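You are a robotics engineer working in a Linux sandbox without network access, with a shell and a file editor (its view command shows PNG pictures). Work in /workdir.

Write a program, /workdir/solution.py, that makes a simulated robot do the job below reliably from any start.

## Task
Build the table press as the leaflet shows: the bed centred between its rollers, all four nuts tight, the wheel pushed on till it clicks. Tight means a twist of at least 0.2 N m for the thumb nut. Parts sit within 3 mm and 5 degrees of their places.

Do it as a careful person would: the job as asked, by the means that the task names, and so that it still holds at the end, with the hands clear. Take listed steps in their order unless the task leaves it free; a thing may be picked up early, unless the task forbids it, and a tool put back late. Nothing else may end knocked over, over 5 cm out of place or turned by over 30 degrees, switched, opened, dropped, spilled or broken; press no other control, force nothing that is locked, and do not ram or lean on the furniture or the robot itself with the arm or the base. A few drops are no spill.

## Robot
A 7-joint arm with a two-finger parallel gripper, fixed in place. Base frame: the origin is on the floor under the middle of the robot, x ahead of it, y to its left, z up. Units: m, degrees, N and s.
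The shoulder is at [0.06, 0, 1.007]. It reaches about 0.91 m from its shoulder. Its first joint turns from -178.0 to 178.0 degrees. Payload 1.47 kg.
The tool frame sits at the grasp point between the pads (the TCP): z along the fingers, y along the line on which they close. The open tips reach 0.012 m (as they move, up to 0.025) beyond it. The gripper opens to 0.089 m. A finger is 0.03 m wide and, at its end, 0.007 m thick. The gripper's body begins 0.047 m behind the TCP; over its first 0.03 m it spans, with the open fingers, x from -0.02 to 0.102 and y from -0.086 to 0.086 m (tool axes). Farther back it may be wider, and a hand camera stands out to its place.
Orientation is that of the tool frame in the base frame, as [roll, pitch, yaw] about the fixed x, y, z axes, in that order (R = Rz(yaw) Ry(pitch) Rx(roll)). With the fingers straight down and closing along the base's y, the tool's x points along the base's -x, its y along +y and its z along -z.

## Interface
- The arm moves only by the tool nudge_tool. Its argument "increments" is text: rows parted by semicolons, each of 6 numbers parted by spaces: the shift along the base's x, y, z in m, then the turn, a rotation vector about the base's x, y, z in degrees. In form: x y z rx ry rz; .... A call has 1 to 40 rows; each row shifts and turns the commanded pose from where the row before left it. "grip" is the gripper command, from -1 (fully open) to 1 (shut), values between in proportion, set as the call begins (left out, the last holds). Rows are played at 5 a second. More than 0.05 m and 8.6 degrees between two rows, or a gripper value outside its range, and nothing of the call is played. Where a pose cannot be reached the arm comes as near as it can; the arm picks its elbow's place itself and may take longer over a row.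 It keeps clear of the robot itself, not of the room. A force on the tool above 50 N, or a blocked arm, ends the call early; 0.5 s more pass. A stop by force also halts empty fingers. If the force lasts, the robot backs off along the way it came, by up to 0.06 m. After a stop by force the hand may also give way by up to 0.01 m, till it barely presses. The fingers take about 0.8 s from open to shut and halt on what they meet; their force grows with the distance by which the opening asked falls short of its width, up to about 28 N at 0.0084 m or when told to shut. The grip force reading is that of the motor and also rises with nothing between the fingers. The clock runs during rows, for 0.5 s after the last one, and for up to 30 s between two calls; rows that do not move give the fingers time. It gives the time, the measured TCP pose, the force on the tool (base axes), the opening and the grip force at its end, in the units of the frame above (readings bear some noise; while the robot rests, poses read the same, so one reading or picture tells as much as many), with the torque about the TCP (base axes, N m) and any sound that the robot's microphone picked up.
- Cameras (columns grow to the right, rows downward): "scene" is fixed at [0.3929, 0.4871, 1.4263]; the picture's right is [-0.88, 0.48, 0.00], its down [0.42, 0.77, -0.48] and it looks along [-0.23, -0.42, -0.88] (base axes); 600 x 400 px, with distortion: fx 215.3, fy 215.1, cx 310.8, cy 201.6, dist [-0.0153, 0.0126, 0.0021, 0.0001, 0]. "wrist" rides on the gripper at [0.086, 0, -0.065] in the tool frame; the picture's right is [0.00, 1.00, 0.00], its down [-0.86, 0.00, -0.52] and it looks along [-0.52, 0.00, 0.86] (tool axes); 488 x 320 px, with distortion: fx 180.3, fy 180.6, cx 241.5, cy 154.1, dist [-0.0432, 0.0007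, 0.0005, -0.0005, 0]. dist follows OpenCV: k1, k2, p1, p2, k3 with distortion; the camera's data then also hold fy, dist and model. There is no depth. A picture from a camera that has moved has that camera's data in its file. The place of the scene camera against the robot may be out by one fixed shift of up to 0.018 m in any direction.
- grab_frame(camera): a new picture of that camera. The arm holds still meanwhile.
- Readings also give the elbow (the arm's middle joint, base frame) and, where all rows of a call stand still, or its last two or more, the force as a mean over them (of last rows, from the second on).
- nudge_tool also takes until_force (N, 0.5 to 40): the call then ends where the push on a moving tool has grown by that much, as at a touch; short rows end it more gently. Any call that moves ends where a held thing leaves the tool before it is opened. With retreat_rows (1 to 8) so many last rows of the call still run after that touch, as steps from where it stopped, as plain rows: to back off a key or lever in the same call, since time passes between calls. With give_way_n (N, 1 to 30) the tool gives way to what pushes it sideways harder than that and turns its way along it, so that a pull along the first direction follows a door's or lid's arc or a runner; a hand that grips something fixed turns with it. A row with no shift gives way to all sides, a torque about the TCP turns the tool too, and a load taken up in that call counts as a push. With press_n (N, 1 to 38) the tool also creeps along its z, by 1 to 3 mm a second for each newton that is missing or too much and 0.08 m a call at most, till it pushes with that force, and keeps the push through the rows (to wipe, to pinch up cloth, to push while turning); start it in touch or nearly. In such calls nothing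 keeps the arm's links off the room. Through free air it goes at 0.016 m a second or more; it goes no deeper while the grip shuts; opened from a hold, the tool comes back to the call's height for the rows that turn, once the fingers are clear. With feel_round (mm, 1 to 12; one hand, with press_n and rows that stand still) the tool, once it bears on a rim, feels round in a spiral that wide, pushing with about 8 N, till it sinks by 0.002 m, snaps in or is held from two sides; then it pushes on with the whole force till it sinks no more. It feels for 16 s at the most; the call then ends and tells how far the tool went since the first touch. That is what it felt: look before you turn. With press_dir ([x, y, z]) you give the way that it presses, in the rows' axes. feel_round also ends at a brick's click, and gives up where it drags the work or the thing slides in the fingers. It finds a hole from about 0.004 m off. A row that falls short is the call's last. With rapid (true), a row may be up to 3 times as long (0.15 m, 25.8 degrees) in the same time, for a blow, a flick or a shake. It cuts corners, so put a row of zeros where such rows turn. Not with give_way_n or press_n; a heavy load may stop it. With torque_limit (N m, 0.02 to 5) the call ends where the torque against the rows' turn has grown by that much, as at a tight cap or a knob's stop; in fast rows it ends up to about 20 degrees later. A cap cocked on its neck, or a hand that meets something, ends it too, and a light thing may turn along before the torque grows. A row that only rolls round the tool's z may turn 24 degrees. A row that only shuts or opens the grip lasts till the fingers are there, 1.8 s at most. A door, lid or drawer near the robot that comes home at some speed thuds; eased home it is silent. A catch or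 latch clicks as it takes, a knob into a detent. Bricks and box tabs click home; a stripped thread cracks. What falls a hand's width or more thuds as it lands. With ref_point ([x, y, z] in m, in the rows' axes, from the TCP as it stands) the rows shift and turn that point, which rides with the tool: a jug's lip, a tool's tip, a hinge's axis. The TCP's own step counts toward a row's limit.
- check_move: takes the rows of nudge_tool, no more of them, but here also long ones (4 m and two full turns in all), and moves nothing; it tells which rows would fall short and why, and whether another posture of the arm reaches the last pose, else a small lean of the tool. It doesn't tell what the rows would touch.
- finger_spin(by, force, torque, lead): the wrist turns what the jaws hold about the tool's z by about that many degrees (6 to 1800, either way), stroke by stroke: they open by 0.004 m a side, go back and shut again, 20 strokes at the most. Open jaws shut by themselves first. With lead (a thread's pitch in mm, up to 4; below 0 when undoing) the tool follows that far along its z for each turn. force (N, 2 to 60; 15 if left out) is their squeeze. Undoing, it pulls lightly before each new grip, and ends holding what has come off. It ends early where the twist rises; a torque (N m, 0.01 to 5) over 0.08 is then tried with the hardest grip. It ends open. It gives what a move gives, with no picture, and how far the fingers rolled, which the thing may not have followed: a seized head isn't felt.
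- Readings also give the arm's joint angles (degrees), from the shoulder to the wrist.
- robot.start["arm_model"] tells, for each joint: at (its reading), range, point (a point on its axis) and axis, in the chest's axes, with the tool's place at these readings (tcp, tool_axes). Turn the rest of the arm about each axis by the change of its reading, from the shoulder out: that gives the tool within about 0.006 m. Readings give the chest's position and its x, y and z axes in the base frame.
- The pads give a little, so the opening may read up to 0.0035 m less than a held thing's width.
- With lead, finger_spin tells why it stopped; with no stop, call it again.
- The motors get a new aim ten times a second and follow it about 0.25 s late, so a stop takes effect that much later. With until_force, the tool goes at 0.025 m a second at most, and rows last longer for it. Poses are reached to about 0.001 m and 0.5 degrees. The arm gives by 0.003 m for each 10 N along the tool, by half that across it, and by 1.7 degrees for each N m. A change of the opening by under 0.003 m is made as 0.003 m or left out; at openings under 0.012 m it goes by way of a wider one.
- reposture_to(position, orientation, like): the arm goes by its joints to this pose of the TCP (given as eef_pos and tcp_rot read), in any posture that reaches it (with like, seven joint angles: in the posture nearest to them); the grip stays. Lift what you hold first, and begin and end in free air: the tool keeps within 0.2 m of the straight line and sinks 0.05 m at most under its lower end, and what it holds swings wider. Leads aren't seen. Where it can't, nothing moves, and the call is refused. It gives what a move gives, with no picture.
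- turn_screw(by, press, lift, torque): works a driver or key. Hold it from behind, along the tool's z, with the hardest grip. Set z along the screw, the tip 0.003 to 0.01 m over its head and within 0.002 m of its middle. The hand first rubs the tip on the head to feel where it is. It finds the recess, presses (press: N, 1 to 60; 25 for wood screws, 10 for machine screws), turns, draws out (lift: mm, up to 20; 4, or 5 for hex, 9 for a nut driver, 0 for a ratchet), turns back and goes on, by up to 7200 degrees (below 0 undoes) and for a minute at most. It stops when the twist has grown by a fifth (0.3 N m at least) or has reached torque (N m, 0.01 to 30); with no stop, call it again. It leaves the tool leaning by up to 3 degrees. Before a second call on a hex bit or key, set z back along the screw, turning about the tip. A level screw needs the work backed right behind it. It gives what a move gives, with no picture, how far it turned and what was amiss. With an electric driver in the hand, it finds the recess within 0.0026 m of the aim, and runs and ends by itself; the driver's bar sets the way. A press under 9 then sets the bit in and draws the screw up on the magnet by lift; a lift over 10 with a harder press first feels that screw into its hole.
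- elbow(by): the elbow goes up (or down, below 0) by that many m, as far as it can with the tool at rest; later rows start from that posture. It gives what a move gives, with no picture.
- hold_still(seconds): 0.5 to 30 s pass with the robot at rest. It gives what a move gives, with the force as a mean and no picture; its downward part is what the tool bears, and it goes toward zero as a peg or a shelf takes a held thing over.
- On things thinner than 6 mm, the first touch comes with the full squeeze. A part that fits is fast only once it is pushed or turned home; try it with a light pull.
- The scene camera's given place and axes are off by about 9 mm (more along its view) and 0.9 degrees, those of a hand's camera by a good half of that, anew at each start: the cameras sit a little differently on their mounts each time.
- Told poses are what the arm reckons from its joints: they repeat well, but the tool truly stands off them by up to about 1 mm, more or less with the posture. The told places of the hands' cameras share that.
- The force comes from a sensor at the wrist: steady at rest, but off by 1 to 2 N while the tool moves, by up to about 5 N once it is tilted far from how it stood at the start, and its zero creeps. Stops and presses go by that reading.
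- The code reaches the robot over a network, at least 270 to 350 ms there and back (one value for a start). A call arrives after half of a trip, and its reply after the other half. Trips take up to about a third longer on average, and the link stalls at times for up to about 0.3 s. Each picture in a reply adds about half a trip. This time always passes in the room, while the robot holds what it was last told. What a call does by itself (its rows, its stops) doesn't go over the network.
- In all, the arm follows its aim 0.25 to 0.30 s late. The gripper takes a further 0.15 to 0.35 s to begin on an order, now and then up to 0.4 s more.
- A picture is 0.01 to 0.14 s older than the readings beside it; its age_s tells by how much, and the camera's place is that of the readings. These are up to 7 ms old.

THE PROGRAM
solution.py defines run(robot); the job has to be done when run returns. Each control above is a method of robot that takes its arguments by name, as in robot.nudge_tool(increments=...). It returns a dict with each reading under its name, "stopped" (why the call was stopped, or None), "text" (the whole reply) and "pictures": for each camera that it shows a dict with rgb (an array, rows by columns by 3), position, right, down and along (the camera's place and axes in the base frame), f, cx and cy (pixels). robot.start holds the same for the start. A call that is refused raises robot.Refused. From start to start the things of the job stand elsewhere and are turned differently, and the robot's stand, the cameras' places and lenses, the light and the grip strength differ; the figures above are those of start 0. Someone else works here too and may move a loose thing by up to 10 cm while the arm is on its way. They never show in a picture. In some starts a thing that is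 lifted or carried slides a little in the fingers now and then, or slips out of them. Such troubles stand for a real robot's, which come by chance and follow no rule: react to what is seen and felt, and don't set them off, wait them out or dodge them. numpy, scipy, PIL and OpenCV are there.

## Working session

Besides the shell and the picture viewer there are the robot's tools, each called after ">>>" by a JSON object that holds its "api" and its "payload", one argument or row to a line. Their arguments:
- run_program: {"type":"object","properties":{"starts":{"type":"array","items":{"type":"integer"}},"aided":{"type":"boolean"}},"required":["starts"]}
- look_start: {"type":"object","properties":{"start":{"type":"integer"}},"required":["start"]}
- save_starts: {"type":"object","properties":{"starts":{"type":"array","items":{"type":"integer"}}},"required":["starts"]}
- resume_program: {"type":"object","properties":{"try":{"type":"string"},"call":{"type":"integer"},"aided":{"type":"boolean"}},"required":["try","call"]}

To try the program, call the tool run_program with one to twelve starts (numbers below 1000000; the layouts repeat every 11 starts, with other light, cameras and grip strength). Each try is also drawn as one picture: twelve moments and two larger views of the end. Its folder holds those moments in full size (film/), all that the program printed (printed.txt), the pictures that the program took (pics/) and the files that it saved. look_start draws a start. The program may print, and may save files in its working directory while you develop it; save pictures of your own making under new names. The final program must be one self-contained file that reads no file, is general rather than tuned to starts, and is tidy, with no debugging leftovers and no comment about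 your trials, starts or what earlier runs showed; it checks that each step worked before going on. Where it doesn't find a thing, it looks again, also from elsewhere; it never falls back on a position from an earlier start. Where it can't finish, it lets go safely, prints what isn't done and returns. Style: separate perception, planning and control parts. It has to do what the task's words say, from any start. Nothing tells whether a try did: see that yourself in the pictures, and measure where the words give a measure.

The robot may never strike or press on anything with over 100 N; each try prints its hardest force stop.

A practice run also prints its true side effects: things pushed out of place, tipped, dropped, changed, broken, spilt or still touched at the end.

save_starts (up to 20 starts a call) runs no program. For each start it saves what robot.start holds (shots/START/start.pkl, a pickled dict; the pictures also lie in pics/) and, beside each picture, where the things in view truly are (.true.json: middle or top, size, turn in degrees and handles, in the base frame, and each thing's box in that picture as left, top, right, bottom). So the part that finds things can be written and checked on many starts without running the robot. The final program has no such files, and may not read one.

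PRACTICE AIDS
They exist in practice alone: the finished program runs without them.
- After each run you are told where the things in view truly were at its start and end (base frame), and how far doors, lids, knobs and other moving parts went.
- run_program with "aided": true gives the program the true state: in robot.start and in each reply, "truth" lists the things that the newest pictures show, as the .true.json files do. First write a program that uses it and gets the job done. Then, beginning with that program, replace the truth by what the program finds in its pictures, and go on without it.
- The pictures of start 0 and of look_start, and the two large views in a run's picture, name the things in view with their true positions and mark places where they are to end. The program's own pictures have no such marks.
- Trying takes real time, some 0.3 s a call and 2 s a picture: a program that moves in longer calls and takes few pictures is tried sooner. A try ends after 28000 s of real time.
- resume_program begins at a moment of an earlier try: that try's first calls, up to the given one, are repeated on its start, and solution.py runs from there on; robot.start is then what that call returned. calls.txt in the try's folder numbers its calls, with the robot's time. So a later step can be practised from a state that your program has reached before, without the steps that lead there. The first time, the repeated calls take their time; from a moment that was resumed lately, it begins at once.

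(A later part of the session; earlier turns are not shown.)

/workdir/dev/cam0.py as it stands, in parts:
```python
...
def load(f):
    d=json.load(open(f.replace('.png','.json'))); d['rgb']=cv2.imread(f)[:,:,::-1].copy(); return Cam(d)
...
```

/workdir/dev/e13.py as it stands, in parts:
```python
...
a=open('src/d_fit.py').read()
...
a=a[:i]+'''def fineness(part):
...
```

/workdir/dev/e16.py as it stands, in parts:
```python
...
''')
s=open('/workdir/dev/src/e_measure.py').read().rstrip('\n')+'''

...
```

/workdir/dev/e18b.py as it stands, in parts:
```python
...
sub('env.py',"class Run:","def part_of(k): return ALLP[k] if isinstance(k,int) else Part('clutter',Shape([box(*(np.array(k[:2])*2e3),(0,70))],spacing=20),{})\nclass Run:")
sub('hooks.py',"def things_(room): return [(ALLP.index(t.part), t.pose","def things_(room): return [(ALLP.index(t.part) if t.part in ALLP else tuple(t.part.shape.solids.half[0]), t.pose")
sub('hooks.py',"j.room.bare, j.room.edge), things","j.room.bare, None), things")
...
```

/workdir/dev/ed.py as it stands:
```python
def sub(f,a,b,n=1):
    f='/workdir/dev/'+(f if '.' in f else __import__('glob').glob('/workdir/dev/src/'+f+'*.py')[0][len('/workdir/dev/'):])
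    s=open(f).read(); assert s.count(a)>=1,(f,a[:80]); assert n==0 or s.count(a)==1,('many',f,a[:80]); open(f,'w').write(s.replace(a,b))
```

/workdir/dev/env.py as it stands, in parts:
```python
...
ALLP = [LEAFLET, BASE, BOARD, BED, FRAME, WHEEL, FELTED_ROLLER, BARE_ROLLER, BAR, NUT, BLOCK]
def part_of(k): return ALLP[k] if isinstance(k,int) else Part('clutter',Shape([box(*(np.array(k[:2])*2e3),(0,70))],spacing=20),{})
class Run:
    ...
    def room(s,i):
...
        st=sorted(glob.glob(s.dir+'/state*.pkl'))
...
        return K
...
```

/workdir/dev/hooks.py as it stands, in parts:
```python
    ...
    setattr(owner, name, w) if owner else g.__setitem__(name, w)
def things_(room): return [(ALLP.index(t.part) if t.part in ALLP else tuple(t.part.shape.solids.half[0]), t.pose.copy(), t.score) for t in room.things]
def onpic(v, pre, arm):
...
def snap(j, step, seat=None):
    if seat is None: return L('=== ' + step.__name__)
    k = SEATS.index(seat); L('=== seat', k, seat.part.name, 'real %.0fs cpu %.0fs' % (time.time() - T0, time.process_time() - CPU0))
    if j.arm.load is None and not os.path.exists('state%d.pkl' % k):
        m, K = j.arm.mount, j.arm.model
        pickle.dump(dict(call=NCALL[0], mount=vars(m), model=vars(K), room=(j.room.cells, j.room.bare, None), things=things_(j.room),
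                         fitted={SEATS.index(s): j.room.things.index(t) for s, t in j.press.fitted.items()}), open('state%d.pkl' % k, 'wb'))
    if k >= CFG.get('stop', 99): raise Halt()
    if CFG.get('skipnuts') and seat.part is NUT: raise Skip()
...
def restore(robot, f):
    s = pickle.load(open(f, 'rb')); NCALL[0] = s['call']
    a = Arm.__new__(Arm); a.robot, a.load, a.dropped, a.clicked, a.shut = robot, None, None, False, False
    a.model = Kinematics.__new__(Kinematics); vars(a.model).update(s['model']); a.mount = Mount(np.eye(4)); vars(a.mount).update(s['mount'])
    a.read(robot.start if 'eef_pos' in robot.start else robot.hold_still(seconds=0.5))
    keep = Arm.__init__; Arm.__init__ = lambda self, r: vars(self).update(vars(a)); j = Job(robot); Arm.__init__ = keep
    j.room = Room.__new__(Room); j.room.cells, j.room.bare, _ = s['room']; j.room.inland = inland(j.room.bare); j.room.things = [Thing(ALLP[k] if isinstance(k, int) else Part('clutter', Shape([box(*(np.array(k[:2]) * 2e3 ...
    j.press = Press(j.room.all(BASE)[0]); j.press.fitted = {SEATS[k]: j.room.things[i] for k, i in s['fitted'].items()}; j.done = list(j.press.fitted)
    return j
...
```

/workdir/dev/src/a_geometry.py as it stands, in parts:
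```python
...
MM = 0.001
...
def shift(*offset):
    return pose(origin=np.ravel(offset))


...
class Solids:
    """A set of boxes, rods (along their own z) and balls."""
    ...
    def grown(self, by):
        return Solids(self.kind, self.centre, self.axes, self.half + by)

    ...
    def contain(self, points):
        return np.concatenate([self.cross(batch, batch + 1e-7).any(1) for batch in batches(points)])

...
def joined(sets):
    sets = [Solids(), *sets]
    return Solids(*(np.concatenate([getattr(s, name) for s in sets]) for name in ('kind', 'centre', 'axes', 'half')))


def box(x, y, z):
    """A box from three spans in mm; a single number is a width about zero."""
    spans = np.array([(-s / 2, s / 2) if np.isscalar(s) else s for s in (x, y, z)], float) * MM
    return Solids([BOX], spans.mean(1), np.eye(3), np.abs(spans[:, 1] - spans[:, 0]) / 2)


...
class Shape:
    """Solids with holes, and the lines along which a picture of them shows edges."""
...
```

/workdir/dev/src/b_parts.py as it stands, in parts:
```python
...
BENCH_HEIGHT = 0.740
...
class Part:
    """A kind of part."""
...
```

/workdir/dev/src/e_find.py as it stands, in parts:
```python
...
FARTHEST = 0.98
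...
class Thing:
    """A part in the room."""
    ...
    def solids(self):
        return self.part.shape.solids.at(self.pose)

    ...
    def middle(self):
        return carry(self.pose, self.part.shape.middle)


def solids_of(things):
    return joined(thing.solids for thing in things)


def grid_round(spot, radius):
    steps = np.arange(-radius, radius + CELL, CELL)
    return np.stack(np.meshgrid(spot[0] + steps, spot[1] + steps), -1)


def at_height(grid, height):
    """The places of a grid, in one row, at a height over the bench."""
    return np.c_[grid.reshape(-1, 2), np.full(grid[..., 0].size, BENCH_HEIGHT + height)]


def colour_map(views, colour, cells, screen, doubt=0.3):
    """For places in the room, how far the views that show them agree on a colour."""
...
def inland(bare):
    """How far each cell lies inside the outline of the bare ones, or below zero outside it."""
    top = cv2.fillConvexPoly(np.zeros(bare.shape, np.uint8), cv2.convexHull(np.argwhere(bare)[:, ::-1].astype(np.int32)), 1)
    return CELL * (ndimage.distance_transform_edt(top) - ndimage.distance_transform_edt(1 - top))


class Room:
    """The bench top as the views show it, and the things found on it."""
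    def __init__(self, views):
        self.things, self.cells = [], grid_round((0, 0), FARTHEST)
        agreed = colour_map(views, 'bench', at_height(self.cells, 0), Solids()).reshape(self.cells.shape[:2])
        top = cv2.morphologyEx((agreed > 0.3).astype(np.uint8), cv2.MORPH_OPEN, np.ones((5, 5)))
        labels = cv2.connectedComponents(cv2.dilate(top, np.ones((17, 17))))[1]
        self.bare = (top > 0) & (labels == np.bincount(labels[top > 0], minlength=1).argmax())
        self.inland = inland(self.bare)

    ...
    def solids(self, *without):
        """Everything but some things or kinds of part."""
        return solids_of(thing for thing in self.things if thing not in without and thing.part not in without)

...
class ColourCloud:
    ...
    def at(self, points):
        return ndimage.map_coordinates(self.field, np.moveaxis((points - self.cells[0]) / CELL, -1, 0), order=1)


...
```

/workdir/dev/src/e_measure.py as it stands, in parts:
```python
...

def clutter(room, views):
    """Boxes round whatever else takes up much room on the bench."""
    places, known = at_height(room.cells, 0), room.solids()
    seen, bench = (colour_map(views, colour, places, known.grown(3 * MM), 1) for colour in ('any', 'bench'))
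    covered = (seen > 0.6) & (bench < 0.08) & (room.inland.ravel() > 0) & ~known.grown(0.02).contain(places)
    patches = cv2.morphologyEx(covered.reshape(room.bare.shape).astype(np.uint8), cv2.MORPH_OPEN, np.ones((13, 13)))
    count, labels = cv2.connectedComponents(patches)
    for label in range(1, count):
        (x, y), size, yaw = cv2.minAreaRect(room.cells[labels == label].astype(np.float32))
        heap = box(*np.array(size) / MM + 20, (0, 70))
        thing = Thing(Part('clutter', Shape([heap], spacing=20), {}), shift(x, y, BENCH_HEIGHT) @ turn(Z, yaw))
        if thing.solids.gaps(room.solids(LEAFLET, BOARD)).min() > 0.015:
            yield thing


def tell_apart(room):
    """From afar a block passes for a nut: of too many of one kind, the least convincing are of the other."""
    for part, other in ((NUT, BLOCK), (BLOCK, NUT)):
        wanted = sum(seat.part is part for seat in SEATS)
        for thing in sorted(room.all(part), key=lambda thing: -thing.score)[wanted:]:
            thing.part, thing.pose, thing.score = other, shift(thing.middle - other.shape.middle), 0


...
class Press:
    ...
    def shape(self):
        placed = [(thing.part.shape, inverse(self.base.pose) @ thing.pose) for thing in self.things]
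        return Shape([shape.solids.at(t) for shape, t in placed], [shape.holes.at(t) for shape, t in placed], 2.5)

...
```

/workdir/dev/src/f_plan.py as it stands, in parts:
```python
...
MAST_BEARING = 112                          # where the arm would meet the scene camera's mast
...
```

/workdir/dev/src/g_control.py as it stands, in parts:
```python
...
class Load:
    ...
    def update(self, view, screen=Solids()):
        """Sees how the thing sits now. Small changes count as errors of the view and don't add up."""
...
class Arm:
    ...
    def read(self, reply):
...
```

```bash
cd /workdir/dev; cat src/h_job.py
```

```text
# =============================================================================
# 5. The job
# =============================================================================

TRIES = 7


class Job:
    """Builds the press, seat by seat."""

    def __init__(self, robot):
        self.arm = Arm(robot)
        self.room = self.press = None
        self.done = []                          # the seats whose parts have been checked
        self.shaken = False                     # whether the step in hand has had a setback
        self.shunned = []                       # tool poses at which a grasp came to nothing
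        self.last_seen = {}                     # for each kind of part, where one has gone missing
        self.picked = collections.Counter()     # how often each thing has been tried

    # ---- looking ----

    def travel(self, goal):
        held = self.arm.load and self.arm.load.thing
        self.arm.travel(goal, obstacles(self.room, held) if self.room else BENCH)

    def pictures_from(self, tools):
        """Views, with the fingers out of the way, from as many of some tool poses as the arm gets to."""
        views = []
        for tool in tools:
            with contextlib.suppress(Setback):
                self.travel(tool)
                if self.arm.opening < WIDEST - 5 * MM:
                    self.arm.set_opening(WIDEST)
                views.append(self.arm.picture())
        if not views:
            raise Setback('no viewpoint is within reach')
        return views

    def look_at(self, point, span, count):
        arm = self.arm
        tools = viewpoints(arm.model, arm.mount, point, span, hand(WIDEST) + fingers(arm.opening), obstacles(self.room), count)
        if len(tools) > 1 and angle(arm.tool, tools[-1]) < angle(arm.tool, tools[0]):
            tools.reverse()
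        return self.pictures_from(tools)

    def survey(self):
        """Finds all the things, looking from elsewhere while any is lacking, and calibrates the camera on the base."""
        arm, views = self.arm, []
        for sweep in range(3):
            tools = survey_poses(arm.model, arm.mount, sweep)
            if not views:
                with contextlib.suppress(Setback):
                    arm.repose(tools[0])
            views += self.pictures_from(tools)
            arm.mount.balance(views)
            self.room = Room(views)
            if take_stock(self.room, views):
                break
        if not self.room.all(BASE):
            raise Setback('the base is not to be seen')
        self.room.things += list(clutter(self.room, views))
        self.press = Press(self.room.all(BASE)[0])
        self.view_press(self.press.base.middle, 0.24, 2)
        base = self.press.base
        calibrate(base, self.look_at(base.middle - 0.03 * Z, 0.2, 6), self.room.solids(base, BOARD))

    def view_press(self, point, span, count):
        """Views of a point on the press. They settle where the press stands, even if it has been moved."""
        press, own = self.press, carry(inverse(self.press.base.pose), point)
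        for _ in range(3):
            views = self.look_at(carry(press.base.pose, own), span, count)
            if press.follow(views, self.room):
                return views
            press.find_again(self.look_at(press.base.middle, 0.3, 3), self.room)
        raise Setback('the press is not to be found')

    def loose(self):
        return [thing for thing in self.room.things if thing.part.holds and thing not in self.press.things]

    def confirm(self, thing, fallen):
        """Measures a loose thing from close by, and what it may have knocked in a fall; or forgets it if it isn't there."""
        with contextlib.suppress(Setback):
            views = self.look_at(thing.middle, 0.09 + 1.2 * thing.part.shape.radius, 3 + fallen)
            if recognise(thing, views, self.room, fallen):
                for other in self.loose() if fallen else ():
                    if other is not thing and thing.solids.gaps(other.solids).min() < 0.025:
                        recognise(other, views, self.room)
                tell_apart(self.room)
                return True
        self.forget(thing)
        return False

    def forget(self, thing):
        self.room.things.remove(thing)
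        self.last_seen.setdefault(thing.part, thing.middle)

    def search_for(self, part):
        """Finds a part that has been moved or has fallen, round where it last was and then all over the bench."""
        arm, room = self.arm, self.room
        spot, views, refuted = np.r_[self.last_seen.get(part, self.press.base.middle)[:2], BENCH_HEIGHT], [], []
        for sweep, radius in enumerate((0.16, 0.45, 1.2, 1.2)):
            views += self.pictures_from(survey_poses(arm.model, arm.mount, sweep - 1)) if sweep else self.look_at(spot, 0.28, 5)
            for thing in sightings(part, views, spot, radius, room):
                if len(refuted) < 3 * sweep + 3 and all(np.linalg.norm(thing.middle - place) > 0.02 for place in refuted):
                    refuted.append(thing.middle)
                    room.things.append(thing)
                    if self.confirm(thing, True):
                        self.last_seen.pop(part, None)
                        return thing
        raise Setback(f'the {part.name} is not to be found')

    def choose(self, part, thing=None):
        """A loose part of a kind, freshly measured: the one given, or one that lies on the press, or the least tried."""
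        def rank(other):
            return other is not thing, not self.press.bears(other), self.picked[other], distance(other.pose, self.press.base.pose)

        for _ in range(6):
            thing = min((other for other in self.loose() if other.part is part), key=rank, default=None)
            if thing is None or not self.confirm(thing, self.picked[thing] > 0):
                thing = self.search_for(part)
            if thing.part is part:
                return thing
        raise Setback(f'no {part.name} is to be seen')

    # ---- taking and putting ----

    def reach_for(self, thing, grasp, width):
        """Brings the open fingers round a thing, after a last look at it."""
        arm = self.arm
        arm.set_opening(opened(width))
        self.travel(grasp @ shift(0, 0, -BACK_OFF))
        where = still_there(thing, arm.picture(), self.room)
        if where is None:
            raise Setback(f'the {thing.part.name} has been moved')
        grasp, thing.pose = shift(where[:3, 3] - thing.pose[:3, 3]) @ grasp, where
        arm.go(grasp @ shift(0, 0, -0.03), force=6)
        if not arm.go(grasp, 2 * MM, 5) and distance(arm.tool, grasp) > 2 * MM:
            self.shunned.append(grasp)
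            raise Setback(f'the fingers met something beside the {thing.part.name}')

    def grasp(self, thing, transfer):
        thing.pose = transfer.source
        self.reach_for(thing, transfer.source @ transfer.grasp, transfer.hold.width)
        self.arm.grip(thing, transfer.hold, transfer.grasp)

    def take(self, thing, transfer):
        """Grasps a thing, lifts it and sees how it sits in the fingers."""
        arm = self.arm
        self.grasp(thing, transfer)
        if not arm.go(shift(transfer.lift) @ arm.tool, 4 * MM, 20):
            arm.rest()
            arm.load = None
            raise Setback(f'the {thing.part.name} is stuck')
        if transfer.hold.exact:
            self.see_load()

    def see_load(self):
        view = self.arm.picture()
        self.arm.load.update(view, self.room.solids(self.arm.load.thing, BOARD))
        return view

    def let_go(self, wide=False):
        """Opens the fingers a little, or as far as there is room, and draws them back."""
        arm = self.arm
        if arm.shut:
            opening = opened(arm.opening + 1 * MM)
            while wide and opening < WIDEST and room_left(hand(opened(opening)), arm.tool, obstacles(self.room))[0] > NEAR_MISS:
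                opening = opened(opening)
            arm.set_opening(opening)
        arm.go(arm.tool @ shift(0, 0, -BACK_OFF), 5 * MM)

    def set_down(self, where):
        """Puts the load on the bench."""
        arm = self.arm
        goal = arm.load.tool_for(where)
        self.travel(shift(0.035 * Z) @ goal)
        arm.go(shift(0.018 * Z) @ goal, force=5)
        arm.go(shift(-0.015 * Z) @ goal, 1 * MM, 3)
        self.let_go(wide=at_rest(arm.load.thing.part, where) is None)

    def park(self):
        """Puts the load on a bare place, to be taken anew."""
        arm, load = self.arm, self.arm.load
        arm.go(shift(taking(load.thing.part, load.thing.pose, obstacles(self.room, load.thing)).way) @ arm.tool, 3 * MM, 20)
        self.see_load()
        where = plan_parking(arm.model, self.room, load.thing, load.pose, hand(opened(load.width)))
        if where is not None:
            self.set_down(where)

    def free_hand(self):
        """Gets the hand empty and clear, whatever it was doing."""
        arm = self.arm
            if arm.load:
                self.park()
        with contextlib.suppress(Setback):
            if arm.load:
                arm.go(shift((BENCH_HEIGHT - lowest(arm.body, arm.tool) - 0.01) * Z) @ arm.tool, 2 * MM, 3)
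        with contextlib.suppress(Setback):
            self.let_go()

    def fetch(self, seat):
        """Takes a part in a grasp that suits its seat, setting it down and taking it anew if need be."""
        thing = None
        for _ in range(4):
            thing = self.choose(seat.part, thing)
            self.picked[thing] += 1
            target = seating(seat, self.press, obstacles(self.room, thing))
            transfer, final = plan_fetch(self.arm.model, self.room, thing, target, self.shunned)
            if transfer is None:
                self.shunned.clear()
                raise Setback(f'no grasp suits the {seat.part.name}')
            self.take(thing, transfer)
            if final:
                return transfer
            self.set_down(transfer.target)
        raise Setback(f'the {seat.part.name} does not come within reach')

    # ---- seating ----

    def aim(self, seat, planned):
        """From a new picture, the tool's pose at which the load will sit on its seat."""
        arm, press, view = self.arm, self.press, self.see_load()
        if not press.follow([view], self.room):
            raise Setback('the press has been moved')
        for carrier in seat.carriers:
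            press.refine(carrier, [view], self.room, 0.4)
        goal = arm.load.tool_for(press.target(seat) @ planned)
        cramped = room_left(hand(opened(arm.load.width, 2 * MM)), goal, obstacles(self.room, arm.load.thing))[0] < -0.5 * MM
        off_axis = np.linalg.norm(arm.load.pose[:2, 3]) > 1.5 * MM or angle_of(goal[:3, 2], -Z) > 2.5
        if cramped or (seat.part is NUT and off_axis):
            raise Setback(f'the {seat.part.name} has slid in the fingers')
        return goal

    def bring(self, seat, planned):
        """Brings the load in line with its seat, just short of it. Gives the tool's pose at the seat."""
        way, goal = self.press.way(seat), self.arm.load.tool_for(self.press.target(seat) @ planned)
        lead_in = 0.025 * Z if seat.part is not WHEEL else 0.009 * way
        self.travel(shift(seat.entry * way + lead_in) @ goal)
        for height in (0.008, 0.004):
            goal = self.aim(seat, planned)
            self.arm.go(shift((seat.entry + height) * way) @ goal, 2 * MM, 4)
        return goal

    def slide_in(self, seat, goal, down_to):
        """Slides the load on to its seat, feeling for the gap at a rim and yielding where it binds. Tells if it got there."""
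        arm, way = self.arm, self.press.way(seat)

        def height():
            return (arm.tool[:3, 3] - goal[:3, 3]) @ way

        arm.rest()
        free, force, arm.clicked = (arm.force, arm.moment), 3, False
        for _ in range(10):
            stages = [(min(seat.rims) * MM - 5 * MM, 1 * MM), (down_to + 5 * MM, 2 * MM), (down_to - 2 * MM, 1 * MM)]
            for end, step in stages:
                if down_to - 3 * MM < end < height() and not arm.go(shift(end * way) @ goal, step, force):
                    break
            if height() < down_to + 2.4 * MM or (seat.part is WHEEL and arm.clicked):
                return True
            rim = min(seat.rims, key=lambda rim: abs(rim * MM - height()))
            directions = [self.press.base.pose[:3, :3] @ direction for direction in seat.rims[rim]]
            if height() > rim * MM - 3 * MM:
                if not arm.feel_for_gap(way, search_pattern(directions)):
                    break
            else:
                arm.give_way(way, *free)
                force = min(force + 4, 19)
            goal = shift(-height() * way) @ arm.tool
        return height() < down_to + 7 * MM and seat.part is not NUT

    def place(self, seat, planned):
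        """Puts the load on its seat, drawing back and aiming anew if it doesn't go."""
        down_to = {NUT: seat.entry - 1 * MM, WHEEL: 3 * MM}.get(seat.part, 0)
        for _ in range(2):
            goal = self.bring(seat, planned)
            if self.slide_in(seat, goal, down_to):
                return goal
            self.draw_back(seat, goal)
        raise Setback(f'the {seat.part.name} does not go on to its seat')

    def draw_back(self, seat, goal):
        arm, way = self.arm, self.press.way(seat)
        arm.go(shift((seat.entry + 0.009 - (arm.tool[:3, 3] - goal[:3, 3]) @ way) * way) @ arm.tool, 2 * MM, 20)

    def make_room(self):
        """Draws the press by the frame in the hand, if the wheel couldn't be put on where it stands."""
        arm, press = self.arm, self.press
        path = plan_elbow_room(arm.model, self.room, press, arm.tool, hand(arm.opening))
        if path:
            held = inverse(press.base.pose) @ arm.tool
            arm.play([where @ held for where in path], until_force=35)
            press.move_to(on_bench(arm.tool @ inverse(held)))
            arm.relax()

    def click_home(self, seat, goal):
        """Pushes the wheel along its axle, harder each time, till it clicks."""
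        arm, way = self.arm, self.press.way(seat)
        for force in (4, 10, 17, 25, 35):
            if not arm.clicked:
                arm.go(shift(-(5 * MM + 2 * GIVE * force) * way) @ goal, 0.8 * MM, force)
        arm.relax()
        if not arm.clicked:
            self.draw_back(seat, goal)
            raise Setback('the wheel does not click')

    def tighten(self, seat):
        """Spins a nut down till it is tight. One that jams on its way is undone a little and spun down again."""
        arm, nut, grasp, jammed = self.arm, self.press.fitted[seat], self.arm.tool, False
        above = grasp[2, 3] - nut.pose[2, 3]
        for _ in range(3):
            if jammed:
                arm.spin(-540)
            tight = any(arm.spin(1800) for _ in range(5))
            nut.pose = self.press.target(seat)
            self.let_go()
            height = self.sound(seat)
            if tight and height < ON_SEAT[1]:
                return
            jammed = tight
            grasp = pose(grasp[:3, :3], nut.pose[:3, 3] + above * Z)
            self.reach_for(nut, grasp, NUT.holds[0].width)
        raise Setback('the nut does not come tight')

    def sound(self, seat):
        """Looks at the part on a seat, and gives its height over it."""
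        thing = self.press.fitted[seat]
        views = self.view_press(thing.middle, 0.12 + seat.part.shape.radius, 2)
        if self.press.sound(seat, views, self.room) < SEEN:
            raise Setback(f'the {seat.part.name} is not to be seen on its seat')
        return self.press.height(seat)

    def take_again(self, seat):
        """Takes hold of the part on a seat. Gives the tool's pose at which it will be home."""
        arm, press, thing = self.arm, self.press, self.press.fitted[seat]
        here = Station(equal_poses(seat.part, thing.pose), 0 * Z, obstacles(self.room, thing), True, seat.part is NUT)
        transfer = plan_transfer(arm.model, seat.part, here, here)
        if transfer is None:
            raise Setback(f'no grasp suits the {seat.part.name} on its seat')
        self.grasp(thing, transfer)
        return shift(-press.height(seat) * press.way(seat)) @ arm.tool

    def centre_bed(self, tolerance):
        """Shifts the bed by a handle till it lies in the middle."""
        for _ in range(3):
            if self.press.misfit(BED_SEAT)[0] < tolerance:
                return
            try:
                self.take_again(BED_SEAT)
                self.arm.slide_to(self.press.bed_place())
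            finally:
                self.let_go()
            self.sound(BED_SEAT)

    def secure(self, seat, goal):
        """Does what is left to do once the part in the fingers is on its seat, lets go and checks it."""
        if seat.part is NUT:
            self.tighten(seat)
        else:
            if seat is SEATS[0]:
                self.make_room()
            if seat is BED_SEAT:
                self.arm.slide_to(self.press.bed_place())
            if seat.part is WHEEL:
                self.click_home(seat, goal)
            self.let_go()
            self.sound(seat)
        if seat is BED_SEAT:
            self.centre_bed(1.2 * MM)
        if not self.press.is_home(seat):
            raise Setback(f'the {seat.part.name} is off its seat')

    def stays_on(self, seat, thing):
        """Whether a part that was left or dropped over its seat is seen to be on it."""
        press = self.press
        off = press.target(seat)[:3, 3] - thing.pose[:3, 3]
        if np.linalg.norm(np.cross(off, press.way(seat))) < 6 * MM:
            press.fitted[seat], thing.pose = thing, shift(off) @ thing.pose
            with contextlib.suppress(Setback):
                self.sound(seat)
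                if seat.part in (NUT, WHEEL) or press.is_home(seat):
                    return True
            del press.fitted[seat]
        return False

    def fit(self, seat):
        """One step of the leaflet, from finding the part, wherever an earlier try has left it, to seeing it in its place."""
        arm, press = self.arm, self.press
        fallen, arm.dropped = arm.dropped, None
        left = press.fitted.pop(seat, fallen)
        if left and self.stays_on(seat, left):
            if seat is SEATS[0] or seat.part is NUT or (seat.part is WHEEL and not arm.clicked):
                self.secure(seat, self.take_again(seat))
            return
        if fallen:
            self.forget(fallen)
            self.search_for(fallen.part)
        if self.shaken:
            self.view_press(press.base.middle, 0.24, 2)
        transfer = self.fetch(seat)
        goal = self.place(seat, inverse(press.target(seat)) @ transfer.target)
        press.fitted[seat] = arm.load.thing
        self.secure(seat, goal)

    def finish(self):
        """Sees that the bed has stayed in the middle, and takes the hand away."""
        self.sound(BED_SEAT)
        self.centre_bed(2.2 * MM)
        self.travel(survey_poses(self.arm.model, self.arm.mount, 0)[1])

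    def persist(self, step, *arguments):
        """Does a step, and after a setback frees the hand and begins it anew."""
        for attempt in range(TRIES):
            self.shaken = attempt > 0
            try:
                return step(*arguments)
            except Exception as setback:
                print(f'Setback: {setback}.')
                self.free_hand()
        raise Setback(f'{TRIES} tries in a row have failed')

    def build(self):
        if self.press is None:
            self.persist(self.survey)
        for seat in SEATS[len(self.done):]:
            self.persist(self.fit, seat)
            self.done.append(seat)
        self.persist(self.finish)


def run(robot):
    job = Job(robot)
    try:
        job.build()
        print('The press is built.')
    except Setback as setback:
        lacking = [seat.part.name for seat in SEATS if seat not in job.done] or ['the last check of the bed']
        print(f'Stopped: {setback}. Not done: {", ".join(lacking)}.')
```

```bash
cd /workdir/dev; cat env.py t33.py t23.py t27.py build.sh chk.py; ls /workdir /workdir/tries 2>/dev/null | head -100
```

```text
import glob,os
os.environ.setdefault('OMP_NUM_THREADS','1'); os.environ.setdefault('OPENBLAS_NUM_THREADS','1')
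for f in sorted(glob.glob('/workdir/dev/src/*.py'))+['/workdir/dev/dbg.py']: exec(compile(open(f).read(),f,'exec'))
cv2.setNumThreads(1)
NAMES={'press base':BASE,'side frame':FRAME,'bare roller':BARE_ROLLER,'felted roller':FELTED_ROLLER,'press bed':BED,'bearing block':BLOCK,'bridge bar':BAR,'thumb nut':NUT,'star wheel':WHEEL,'roller board':BOARD,'frame board':BOARD,'press leaflet':LEAFLET}
def oldview(p,m,w=WIDEST): return View(p,m,(camera_pose(p)@inverse(m.told))[:3,3],w)
def survey_set(s):
    m=Mount(told_mount(startof(s))); V=[oldview(loadpic(f),m) for f in wristfiles(f'009_start{s}')]
    return m,V,[t for t in json.load(open(f'/workdir/runs/009_start{s}/truth.json')) if t['name'] in NAMES]
PARTS={p.name:p for p in NAMES.values()}
def room_of(s):
    m,V,th=survey_set(s); m.place,m.neutral,bench,L=pickle.load(open(f'/workdir/dev/room{s}.pkl','rb'))
    K=Room(V[1:10]); K.things=[Thing(PARTS[n],T) for n,T in L]; return m,V,th,K
ALLP = [LEAFLET, BASE, BOARD, BED, FRAME, WHEEL, FELTED_ROLLER, BARE_ROLLER, BAR, NUT, BLOCK]
def part_of(k): return ALLP[k] if isinstance(k,int) else Part('clutter',Shape([box(*(np.array(k[:2])*2e3),(0,70))],spacing=20),{})
class Run:
    def __init__(s,name):
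        s.dir=glob.glob(f'/workdir/runs/{name}*')[0]; s.meta,s.events=pickle.load(open(s.dir+'/views.pkl','rb'))
        s.files=sorted(glob.glob(s.dir+'/pics/*wrist.png'),key=lambda f:int(os.path.basename(f).split('_')[0]))[-len(s.meta):]
    def view(s,i,mount=None):
        d=s.meta[i]
        if mount is None: mount=Mount(d['mount'][0]); mount.place=d['mount'][1].copy(); mount.neutral=d['mount'][2]
        v=View(loadpic(s.files[i]),mount,d['pos'],d['opening'],ALLP[d['load'][0]].shape.solids.at(d['load'][1]) if d['load'] else Solids()); v.index=i; return v
    def room(s,i):
        K=Room.__new__(Room); K.things=[Thing(part_of(k),T,c) for k,T,c in s.meta[i]['things']]
        st=sorted(glob.glob(s.dir+'/state*.pkl'))
        if st: K.cells,K.bare,_=pickle.load(open(st[0],'rb'))['room']; K.inland=inland(K.bare)
        return K
    def show(s,idx,kinds=None,size=380,cols=4):
        ims=[]
        for i in idx:
            es=[e for e in s.events if i in e[1] and (not kinds or e[0] in kinds)]
            order={'held':0,'refine':1,'rec':0,'still':0,'follow':2}; es.sort(key=lambda e:order[e[0]])
            items=[(ALLP[k].shape,T) for e in es for k,T in e[2]] or [(BASE.shape,shift(9,9,9))]
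            ims.append(overlay(s.view(i),items,size,label=f'v{i} '+(es[0][0] if es else '')))
        sheet(ims,cols=min(cols,len(ims)))
def arm_of(s):
    st=startof(s); return Kinematics(st['arm_model'],pose(np.transpose(st['chest axes']),st['chest position']),pose(Rotation.from_euler('xyz',st['tcp_rot'],degrees=True).as_matrix(),st['eef_pos']),np.sign(st['pictures']['scene']['position'][1]))
def true_room(s):
    m,V,th,K=room_of(s); K.things=[x for x in K.things if x.part not in (BLOCK,NUT)]
    for t in th:
        if t['name']=='bearing block': K.things.append(Thing(BLOCK,shift(t['centre'])@turn(Z,t['yaw'])@turn(X,t['tilt'])@shift(0,0,-0.011)))
        if t['name']=='thumb nut': K.things.append(Thing(NUT,shift(t['centre'])@shift(0,0,-0.007)))
    return m,K
def built(K,n):
    P=Press(K.all(BASE)[0])
    for seat in SEATS[:n]:
        x=min((t for t in K.all(seat.part) if t not in P.things),key=lambda t:np.linalg.norm(t.middle-P.base.middle)); x.pose=P.target(seat); P.fitted[seat]=x
    return P
def tinfo(arm,t):
    if t is None: return 'NONE'
    q,a=arm.solve([t.source@t.grasp,t.target@t.grasp])
    return 'c%.1f w%.0f %s lean %.0f/%.0f j4 %.0f/%.0f j5 %.0f/%.0f j6 %.0f/%.0f j7 %.0f/%.0f'%(t.cost,t.hold.width*1e3,(carry(t.grasp,[0,0,tip_reach(t.hold.width)])*1e3).round().astype(int),*[angle_of((T@t.grasp)[:3,2],-Z) for T in (t.source,t.target)],*q[:,3:].T.ravel())
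def state(run,k):
    R=Run(run); s=pickle.load(open(R.dir+'/state%d.pkl'%k,'rb')); arm=Kinematics.__new__(Kinematics); vars(arm).update(s['model'])
    K=Room.__new__(Room); K.cells,K.bare,_=s['room']; K.inland=inland(K.bare); K.things=[Thing(part_of(k),T,c) for k,T,c in s['things']]
    P=Press(K.all(BASE)[0]); P.fitted={SEATS[k]:K.things[i] for k,i in s['fitted'].items()}; m=Mount(np.eye(4)); vars(m).update(s['mount']); return R,arm,K,P,m
exec(open('/workdir/dev/env.py').read())
ims=[]
for run in sys.argv[1:]:
    R,arm,K,P,m=state(run,0); V=[R.view(i,m) for i in range(9)]
    t0=time.time(); C=list(clutter(K,V)); print(run,'%.1fs'%(time.time()-t0),[((c.middle[:2]*1e3).round().tolist(),(c.part.shape.solids.half[0,:2]*2e3).round().tolist()) for c in C])
    im=np.dstack([K.bare*90+(K.inland>0)*40]*3).astype(np.uint8); c=at_height(K.cells,0.004)
    im[K.solids().contain(c).reshape(K.bare.shape)]=(200,160,90)
    if C: im[solids_of(C).contain(c).reshape(K.bare.shape),0]=255
    ims.append(im[150:,190:][::-1])
import PIL.Image as I
I.fromarray(np.vstack([np.hstack(ims[:5]),np.hstack(ims[5:])])).save('/workdir/pics/a.png')
exec(open('/workdir/dev/env.py').read())
for s in map(int,sys.argv[1:]):
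    m,V,th,_=room_of(s); m,K=true_room(s); arm=arm_of(s)
    for t in K.all(LEAFLET,BOARD): anchor(t,V[1:10],K.solids(t,BOARD))
    P=Press(K.all(BASE)[0]); out=[]; t0=time.time()
    for seat in SEATS:
        x=min((t for t in K.all(seat.part) if t not in P.things),key=lambda t:np.linalg.norm(t.middle-P.base.middle)); w=''
        for _ in range(4):
            tr,fin=plan_fetch(arm,K,x,seating(seat,P,obstacles(K,x))); w+='%.0f'%tr.cost+('' if fin else '>') if tr else 'NONE'
            if fin: break
            x.pose=tr.target
        x.pose=P.target(seat); P.fitted[seat]=x; out.append(seat.part.name.split()[-1][:3]+' '+w)
        if seat is SEATS[0]:
            path=plan_elbow_room(arm,K,P,tr.target@tr.grasp,hand(0.016))
            if path: P.move_to(path[-1]); out.append('DRAG')
    print(s,' | '.join(out),'%.0fs'%(time.time()-t0),flush=True)
exec(open('/workdir/dev/env.py').read())
s=0; m,K=true_room(s); arm=arm_of(s); rng=np.random.default_rng(int(sys.argv[1]))
def tilt(a,az=0): return carry(turn(Z,az)@turn(X,a),Z)
cases={'f':[(1,X),(1,unit([-1,0,-0.2])),(1,Y),(1,-Z)],'b':[(3,-Z)],'r':[(7,-Z),(7,tilt(164)),(7,X)],'n':[(9,-Z),(9,X)],'w':[(13,-Z),(13,tilt(135))],'k':[(5,-Z),(5,X),(5,Y)]}
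for key in sys.argv[2]:
  for k,up in cases[key]:
    m,K=true_room(s); P=built(K,k); seat=SEATS[k]; x=[t for t in K.all(seat.part) if t not in P.things][0]
    x.pose=shift(0.30,0.25,0.74)@turn(Z,rng.uniform(0,360))@lying_poses(x.part,[up])[0] if key!='b' else shift(0.2,0.55,0.748)@lying_poses(x.part,[up])[0]
    print(seat.part.name,up.round(2))
    for _ in range(4):
        t0=time.time(); tr,fin=plan_fetch(arm,K,x,seating(seat,P,obstacles(K,x)))
        print('    ',tinfo(arm,tr),fin,tr and tr.target[2,:3].round(2),'%.0fs'%(time.time()-t0),flush=True)
        if fin or not tr: break
        x.pose=tr.target
        if at_rest(x.part,x.pose) is None: break
#!/bin/bash
# build.sh [extra files]: concatenates the sources (and dev extras) into solution.py
cd /workdir/dev; cat src/*.py "$@" > /workdir/solution.py; python3 -m py_compile /workdir/solution.py && wc -l /workdir/solution.py
# poor man's undefined-name check
import ast,builtins,sys,symtable
src=open('/workdir/solution.py').read(); top=symtable.symtable(src,'s','exec'); G={s.get_name() for s in top.get_symbols() if s.is_assigned() or s.is_imported() or s.is_namespace()}|set(dir(builtins)); used=set()
def walk(t):
    for s in t.get_symbols():
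        if s.is_referenced() and (s.is_global() or t is top):
            used.add(s.get_name())
            if s.get_name() not in G: print('undefined',s.get_name(),t.get_name())
    for c in t.get_children(): walk(c)
walk(top)
if len(sys.argv)>1:
    print('unused',[s.get_name() for s in top.get_symbols() if s.get_name() not in used])
    T=ast.parse(src); at={n.attr for n in ast.walk(T) if isinstance(n,ast.Attribute)}
    print('unused methods',[f.name for c in T.body if isinstance(c,ast.ClassDef) for f in c.body if isinstance(f,ast.FunctionDef) and f.name not in at and not f.name.startswith('__')])
/workdir:
__pycache__
dev
pics
runs
shots
solution.py
start0
```

```bash
cd /workdir/dev; ./build.sh hooks.py; python3 chk.py; python3 t33.py 023_start0 023_start1 023_start24 023_start3 023_start4 023_start5 023_start6 023_start7 022_start32 022_start25
```

```text
2586 /workdir/solution.py
023_start0 1.0s [([861.0, 144.0], [270.0, 178.0])]
023_start1 1.0s [([862.0, 74.0], [265.0, 176.0]), ([832.0, 576.0], [116.0, 164.0])]
023_start24 1.0s []
023_start3 1.0s []
023_start4 1.0s [([884.0, 110.0], [252.0, 156.0])]
023_start5 1.0s [([861.0, 149.0], [266.0, 178.0])]
023_start6 1.0s [([862.0, 108.0], [273.0, 195.0]), ([846.0, 590.0], [72.0, 80.0])]
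023_start7 1.0s [([862.0, 104.0], [262.0, 201.0])]
022_start32 0.9s []
022_start25 1.0s []
```

View /workdir/pics/a.png

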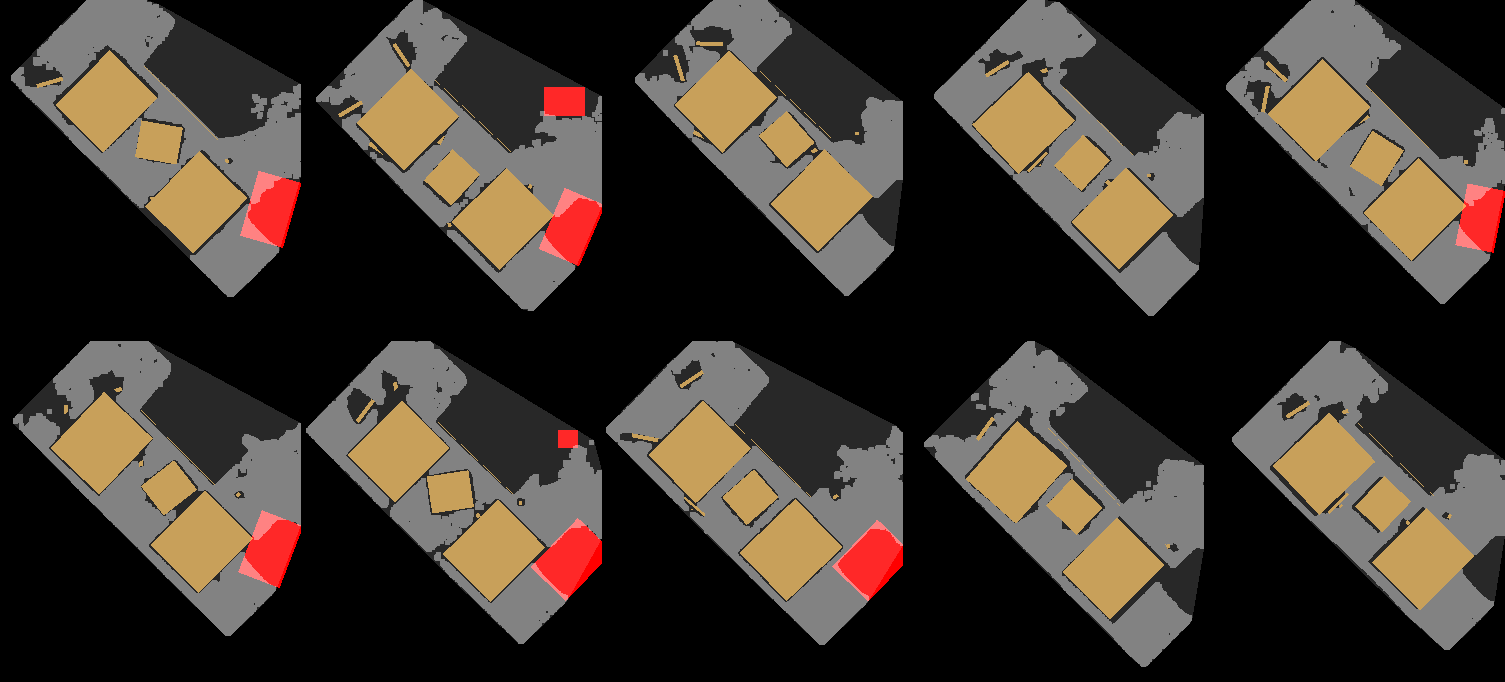

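```bash
cd /workdir/dev; python3 - <<'E'
from ed import sub
sub('e_m',"(seen > 0.6) & (bench < 0.08)","(seen > 0.4) & (bench < 0.08)")
E
python3 t33.py 023_start0 023_start1 023_start24 023_start3 023_start4 023_start5 023_start6 023_start7 022_start32 022_start25; grep -h "tee" /workdir/runs/023_start*/*.txt | head -20; ls /workdir/runs/023_start3
```

```text
023_start0 0.9s [([861.0, 144.0], [270.0, 178.0]), ([718.0, 534.0], [96.0, 88.0]), ([822.0, 624.0], [68.0, 72.0])]
023_start1 1.0s [([862.0, 74.0], [265.0, 176.0]), ([688.0, 508.0], [124.0, 100.0]), ([860.0, 596.0], [164.0, 220.0])]
023_start24 1.0s [([788.0, 560.0], [68.0, 68.0])]
023_start3 1.0s [([788.0, 500.0], [68.0, 68.0]), ([868.0, 570.0], [80.0, 84.0]), ([530.0, 738.0], [80.0, 88.0])]
023_start4 0.9s [([884.0, 110.0], [252.0, 156.0]), ([558.0, 724.0], [76.0, 80.0])]
023_start5 1.0s [([861.0, 149.0], [266.0, 178.0]), ([708.0, 538.0], [100.0, 120.0]), ([828.0, 638.0], [88.0, 84.0])]
023_start6 1.0s [([862.0, 108.0], [273.0, 195.0]), ([708.0, 526.0], [116.0, 152.0]), ([836.0, 602.0], [96.0, 108.0])]
023_start7 1.0s [([862.0, 104.0], [262.0, 201.0]), ([682.0, 492.0], [124.0, 96.0]), ([834.0, 614.0], [120.0, 120.0]), ([530.0, 820.0], [124.0, 152.0])]
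022_start32 0.9s [([724.0, 454.0], [112.0, 92.0]), ([842.0, 546.0], [104.0, 120.0]), ([502.0, 718.0], [72.0, 72.0])]
022_start25 1.0s [([782.0, 496.0], [76.0, 72.0]), ([532.0, 740.0], [68.0, 68.0])]
calls.txt
film
film.png
log.txt
pics
printed.txt
solution.py
state0.pkl
state1.pkl
state10.pkl
state11.pkl
state12.pkl
state13.pkl
state2.pkl
state3.pkl
state4.pkl
state5.pkl
state6.pkl
state7.pkl
state8.pkl
state9.pkl
views.pkl
```

View /workdir/pics/a.png

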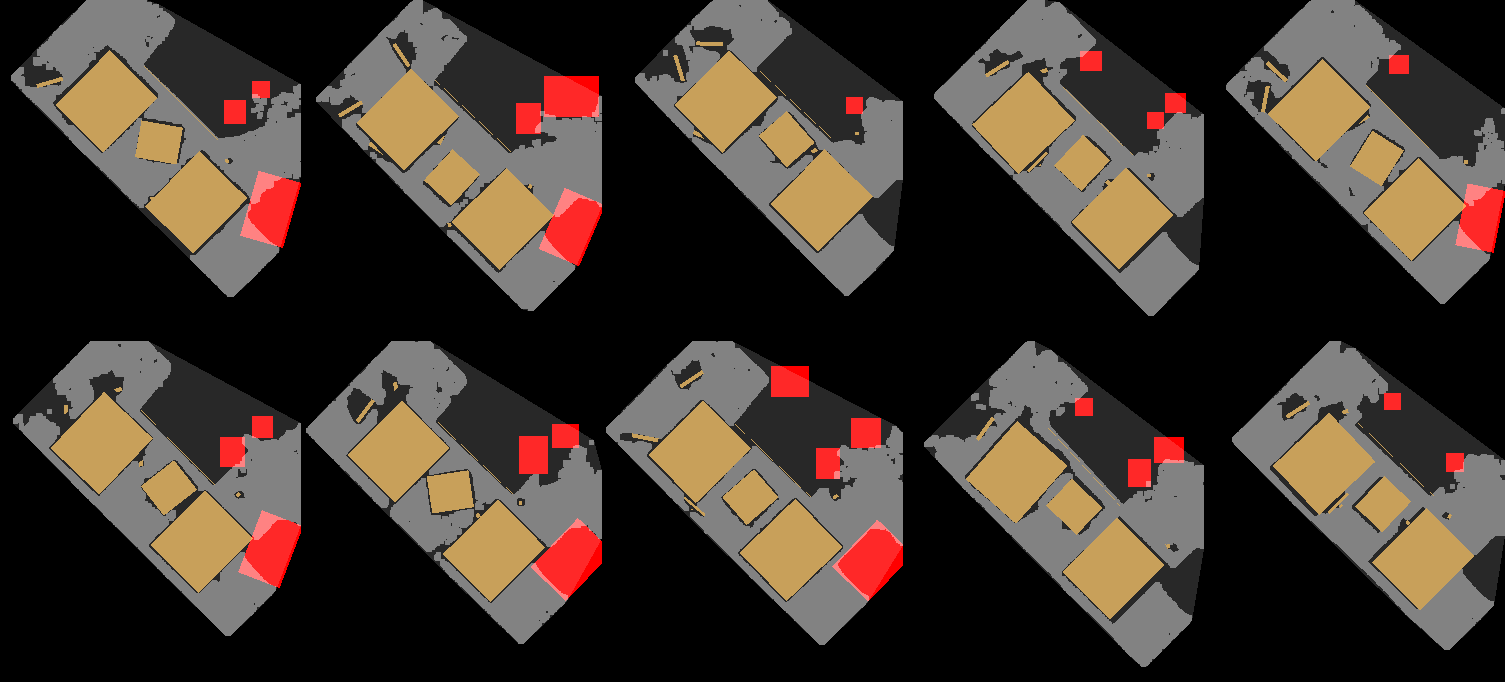

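```bash
cd /workdir/dev; python3 - <<'E'
from ed import sub
s=open('src/e_measure.py').read()
i=s.index('def clutter('); j=s.index('def tell_apart')
s=s[:i]+'''def clutter(room, views):
    """Whatever else takes up much room on the bench, as a row of boxes."""
    places, known = at_height(room.cells, 0), room.solids()
    seen, bench = (colour_map(views, colour, places, known.grown(3 * MM), 1) for colour in ('any', 'bench'))
    covered = (seen > 0.6) & (bench < 0.08) & (room.inland.ravel() > 0) & ~known.grown(0.02).contain(places)
    patches = cv2.morphologyEx(covered.reshape(room.bare.shape).astype(np.uint8), cv2.MORPH_OPEN, np.ones((13, 13)))
    boxes = []
    for row in range(0, len(patches), 8):
        count, labels = cv2.connectedComponents(patches[row:row + 8])
        for cells in (room.cells[row:row + 8][labels == label] / MM for label in range(1, count)):
            boxes.append(box(*zip(cells.min(0) - 4, cells.max(0) + 4), (0, 70)))
    return joined(boxes).at(shift(BENCH_HEIGHT * Z))


'''+s[j:]
open('src/e_measure.py','w').write(s)
sub('e_f',"self.things, self.cells = [], grid_round((0, 0), FARTHEST)","self.things, self.clutter, self.cells = [], Solids(), grid_round((0, 0), FARTHEST)")
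sub('e_f',"return solids_of(thing for thing in self.things if thing not in without and thing.part not in without)","return self.clutter + solids_of(thing for thing in self.things if thing not in without and thing.part not in without)")
sub('h_',"self.room.things += list(clutter(self.room, views))","self.room.clutter = clutter(self.room, views)")
sub('hooks.py',"(ALLP.index(t.part) if t.part in ALLP else tuple(t.part.shape.solids.half[0]), t.pose","(ALLP.index(t.part), t.pose")
sub('hooks.py',"j.room.bare, None), things","j.room.bare, vars(j.room.clutter)), things")
sub('hooks.py',"j.room.bare, _ = s['room']; j.room.inland = inland(j.room.bare); j.room.things = [Thing(ALLP[k] if isinstance(k, int) else Part('clutter', Shape([box(*(np.array(k[:2]) * 2e3), (0, 70))], spacing=20), {}), T, c)","j.room.bare, cl = s['room']; j.room.clutter = Solids(**cl) if isinstance(cl, dict) else Solids(); j.room.inland = inland(j.room.bare); j.room.things = [Thing(ALLP[k], T, c)")
sub('hooks.py',"vars(a.model).update(s['model']);","vars(a.model).update(s['model']); a.model.limits[0] = np.minimum(a.model.limits[0], MAST_BEARING);")
sub('env.py',"K.cells,K.bare,_=pickle.load(open(st[0],'rb'))['room']; K.inland=inland(K.bare)","K.cells,K.bare,cl=pickle.load(open(st[0],'rb'))['room']; K.inland=inland(K.bare); K.clutter=Solids(**cl) if isinstance(cl,dict) else Solids()")
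sub('env.py',"K.cells,K.bare,_=s['room']; K.inland=inland(K.bare);","K.cells,K.bare,cl=s['room']; K.inland=inland(K.bare); K.clutter=Solids(**cl) if isinstance(cl,dict) else Solids();")
sub('env.py',"K=Room.__new__(Room); K.things=[Thing(part_of(k),T,c) for k,T,c in s.meta","K=Room.__new__(Room); K.clutter=Solids(); K.things=[Thing(part_of(k),T,c) for k,T,c in s.meta")
sub('t33.py',"C=list(clutter(K,V)); print(run,'%.1fs'%(time.time()-t0),[((c.middle[:2]*1e3).round().tolist(),(c.part.shape.solids.half[0,:2]*2e3).round().tolist()) for c in C])","C=clutter(K,V); print(run,'%.1fs'%(time.time()-t0),len(C))")
sub('t33.py',"if C: im[solids_of(C)","if len(C): im[(C)")
E
python3 t33.py 023_start0 023_start1 023_start24 023_start3 023_start4 023_start5 023_start6 023_start7 022_start32 022_start25
```

```text
023_start0 0.9s 8
023_start1 1.0s 12
023_start24 1.0s 7
023_start3 1.0s 7
023_start4 0.9s 8
023_start5 0.9s 8
023_start6 0.9s 10
023_start7 0.9s 8
022_start32 0.9s 9
022_start25 1.0s 7
```

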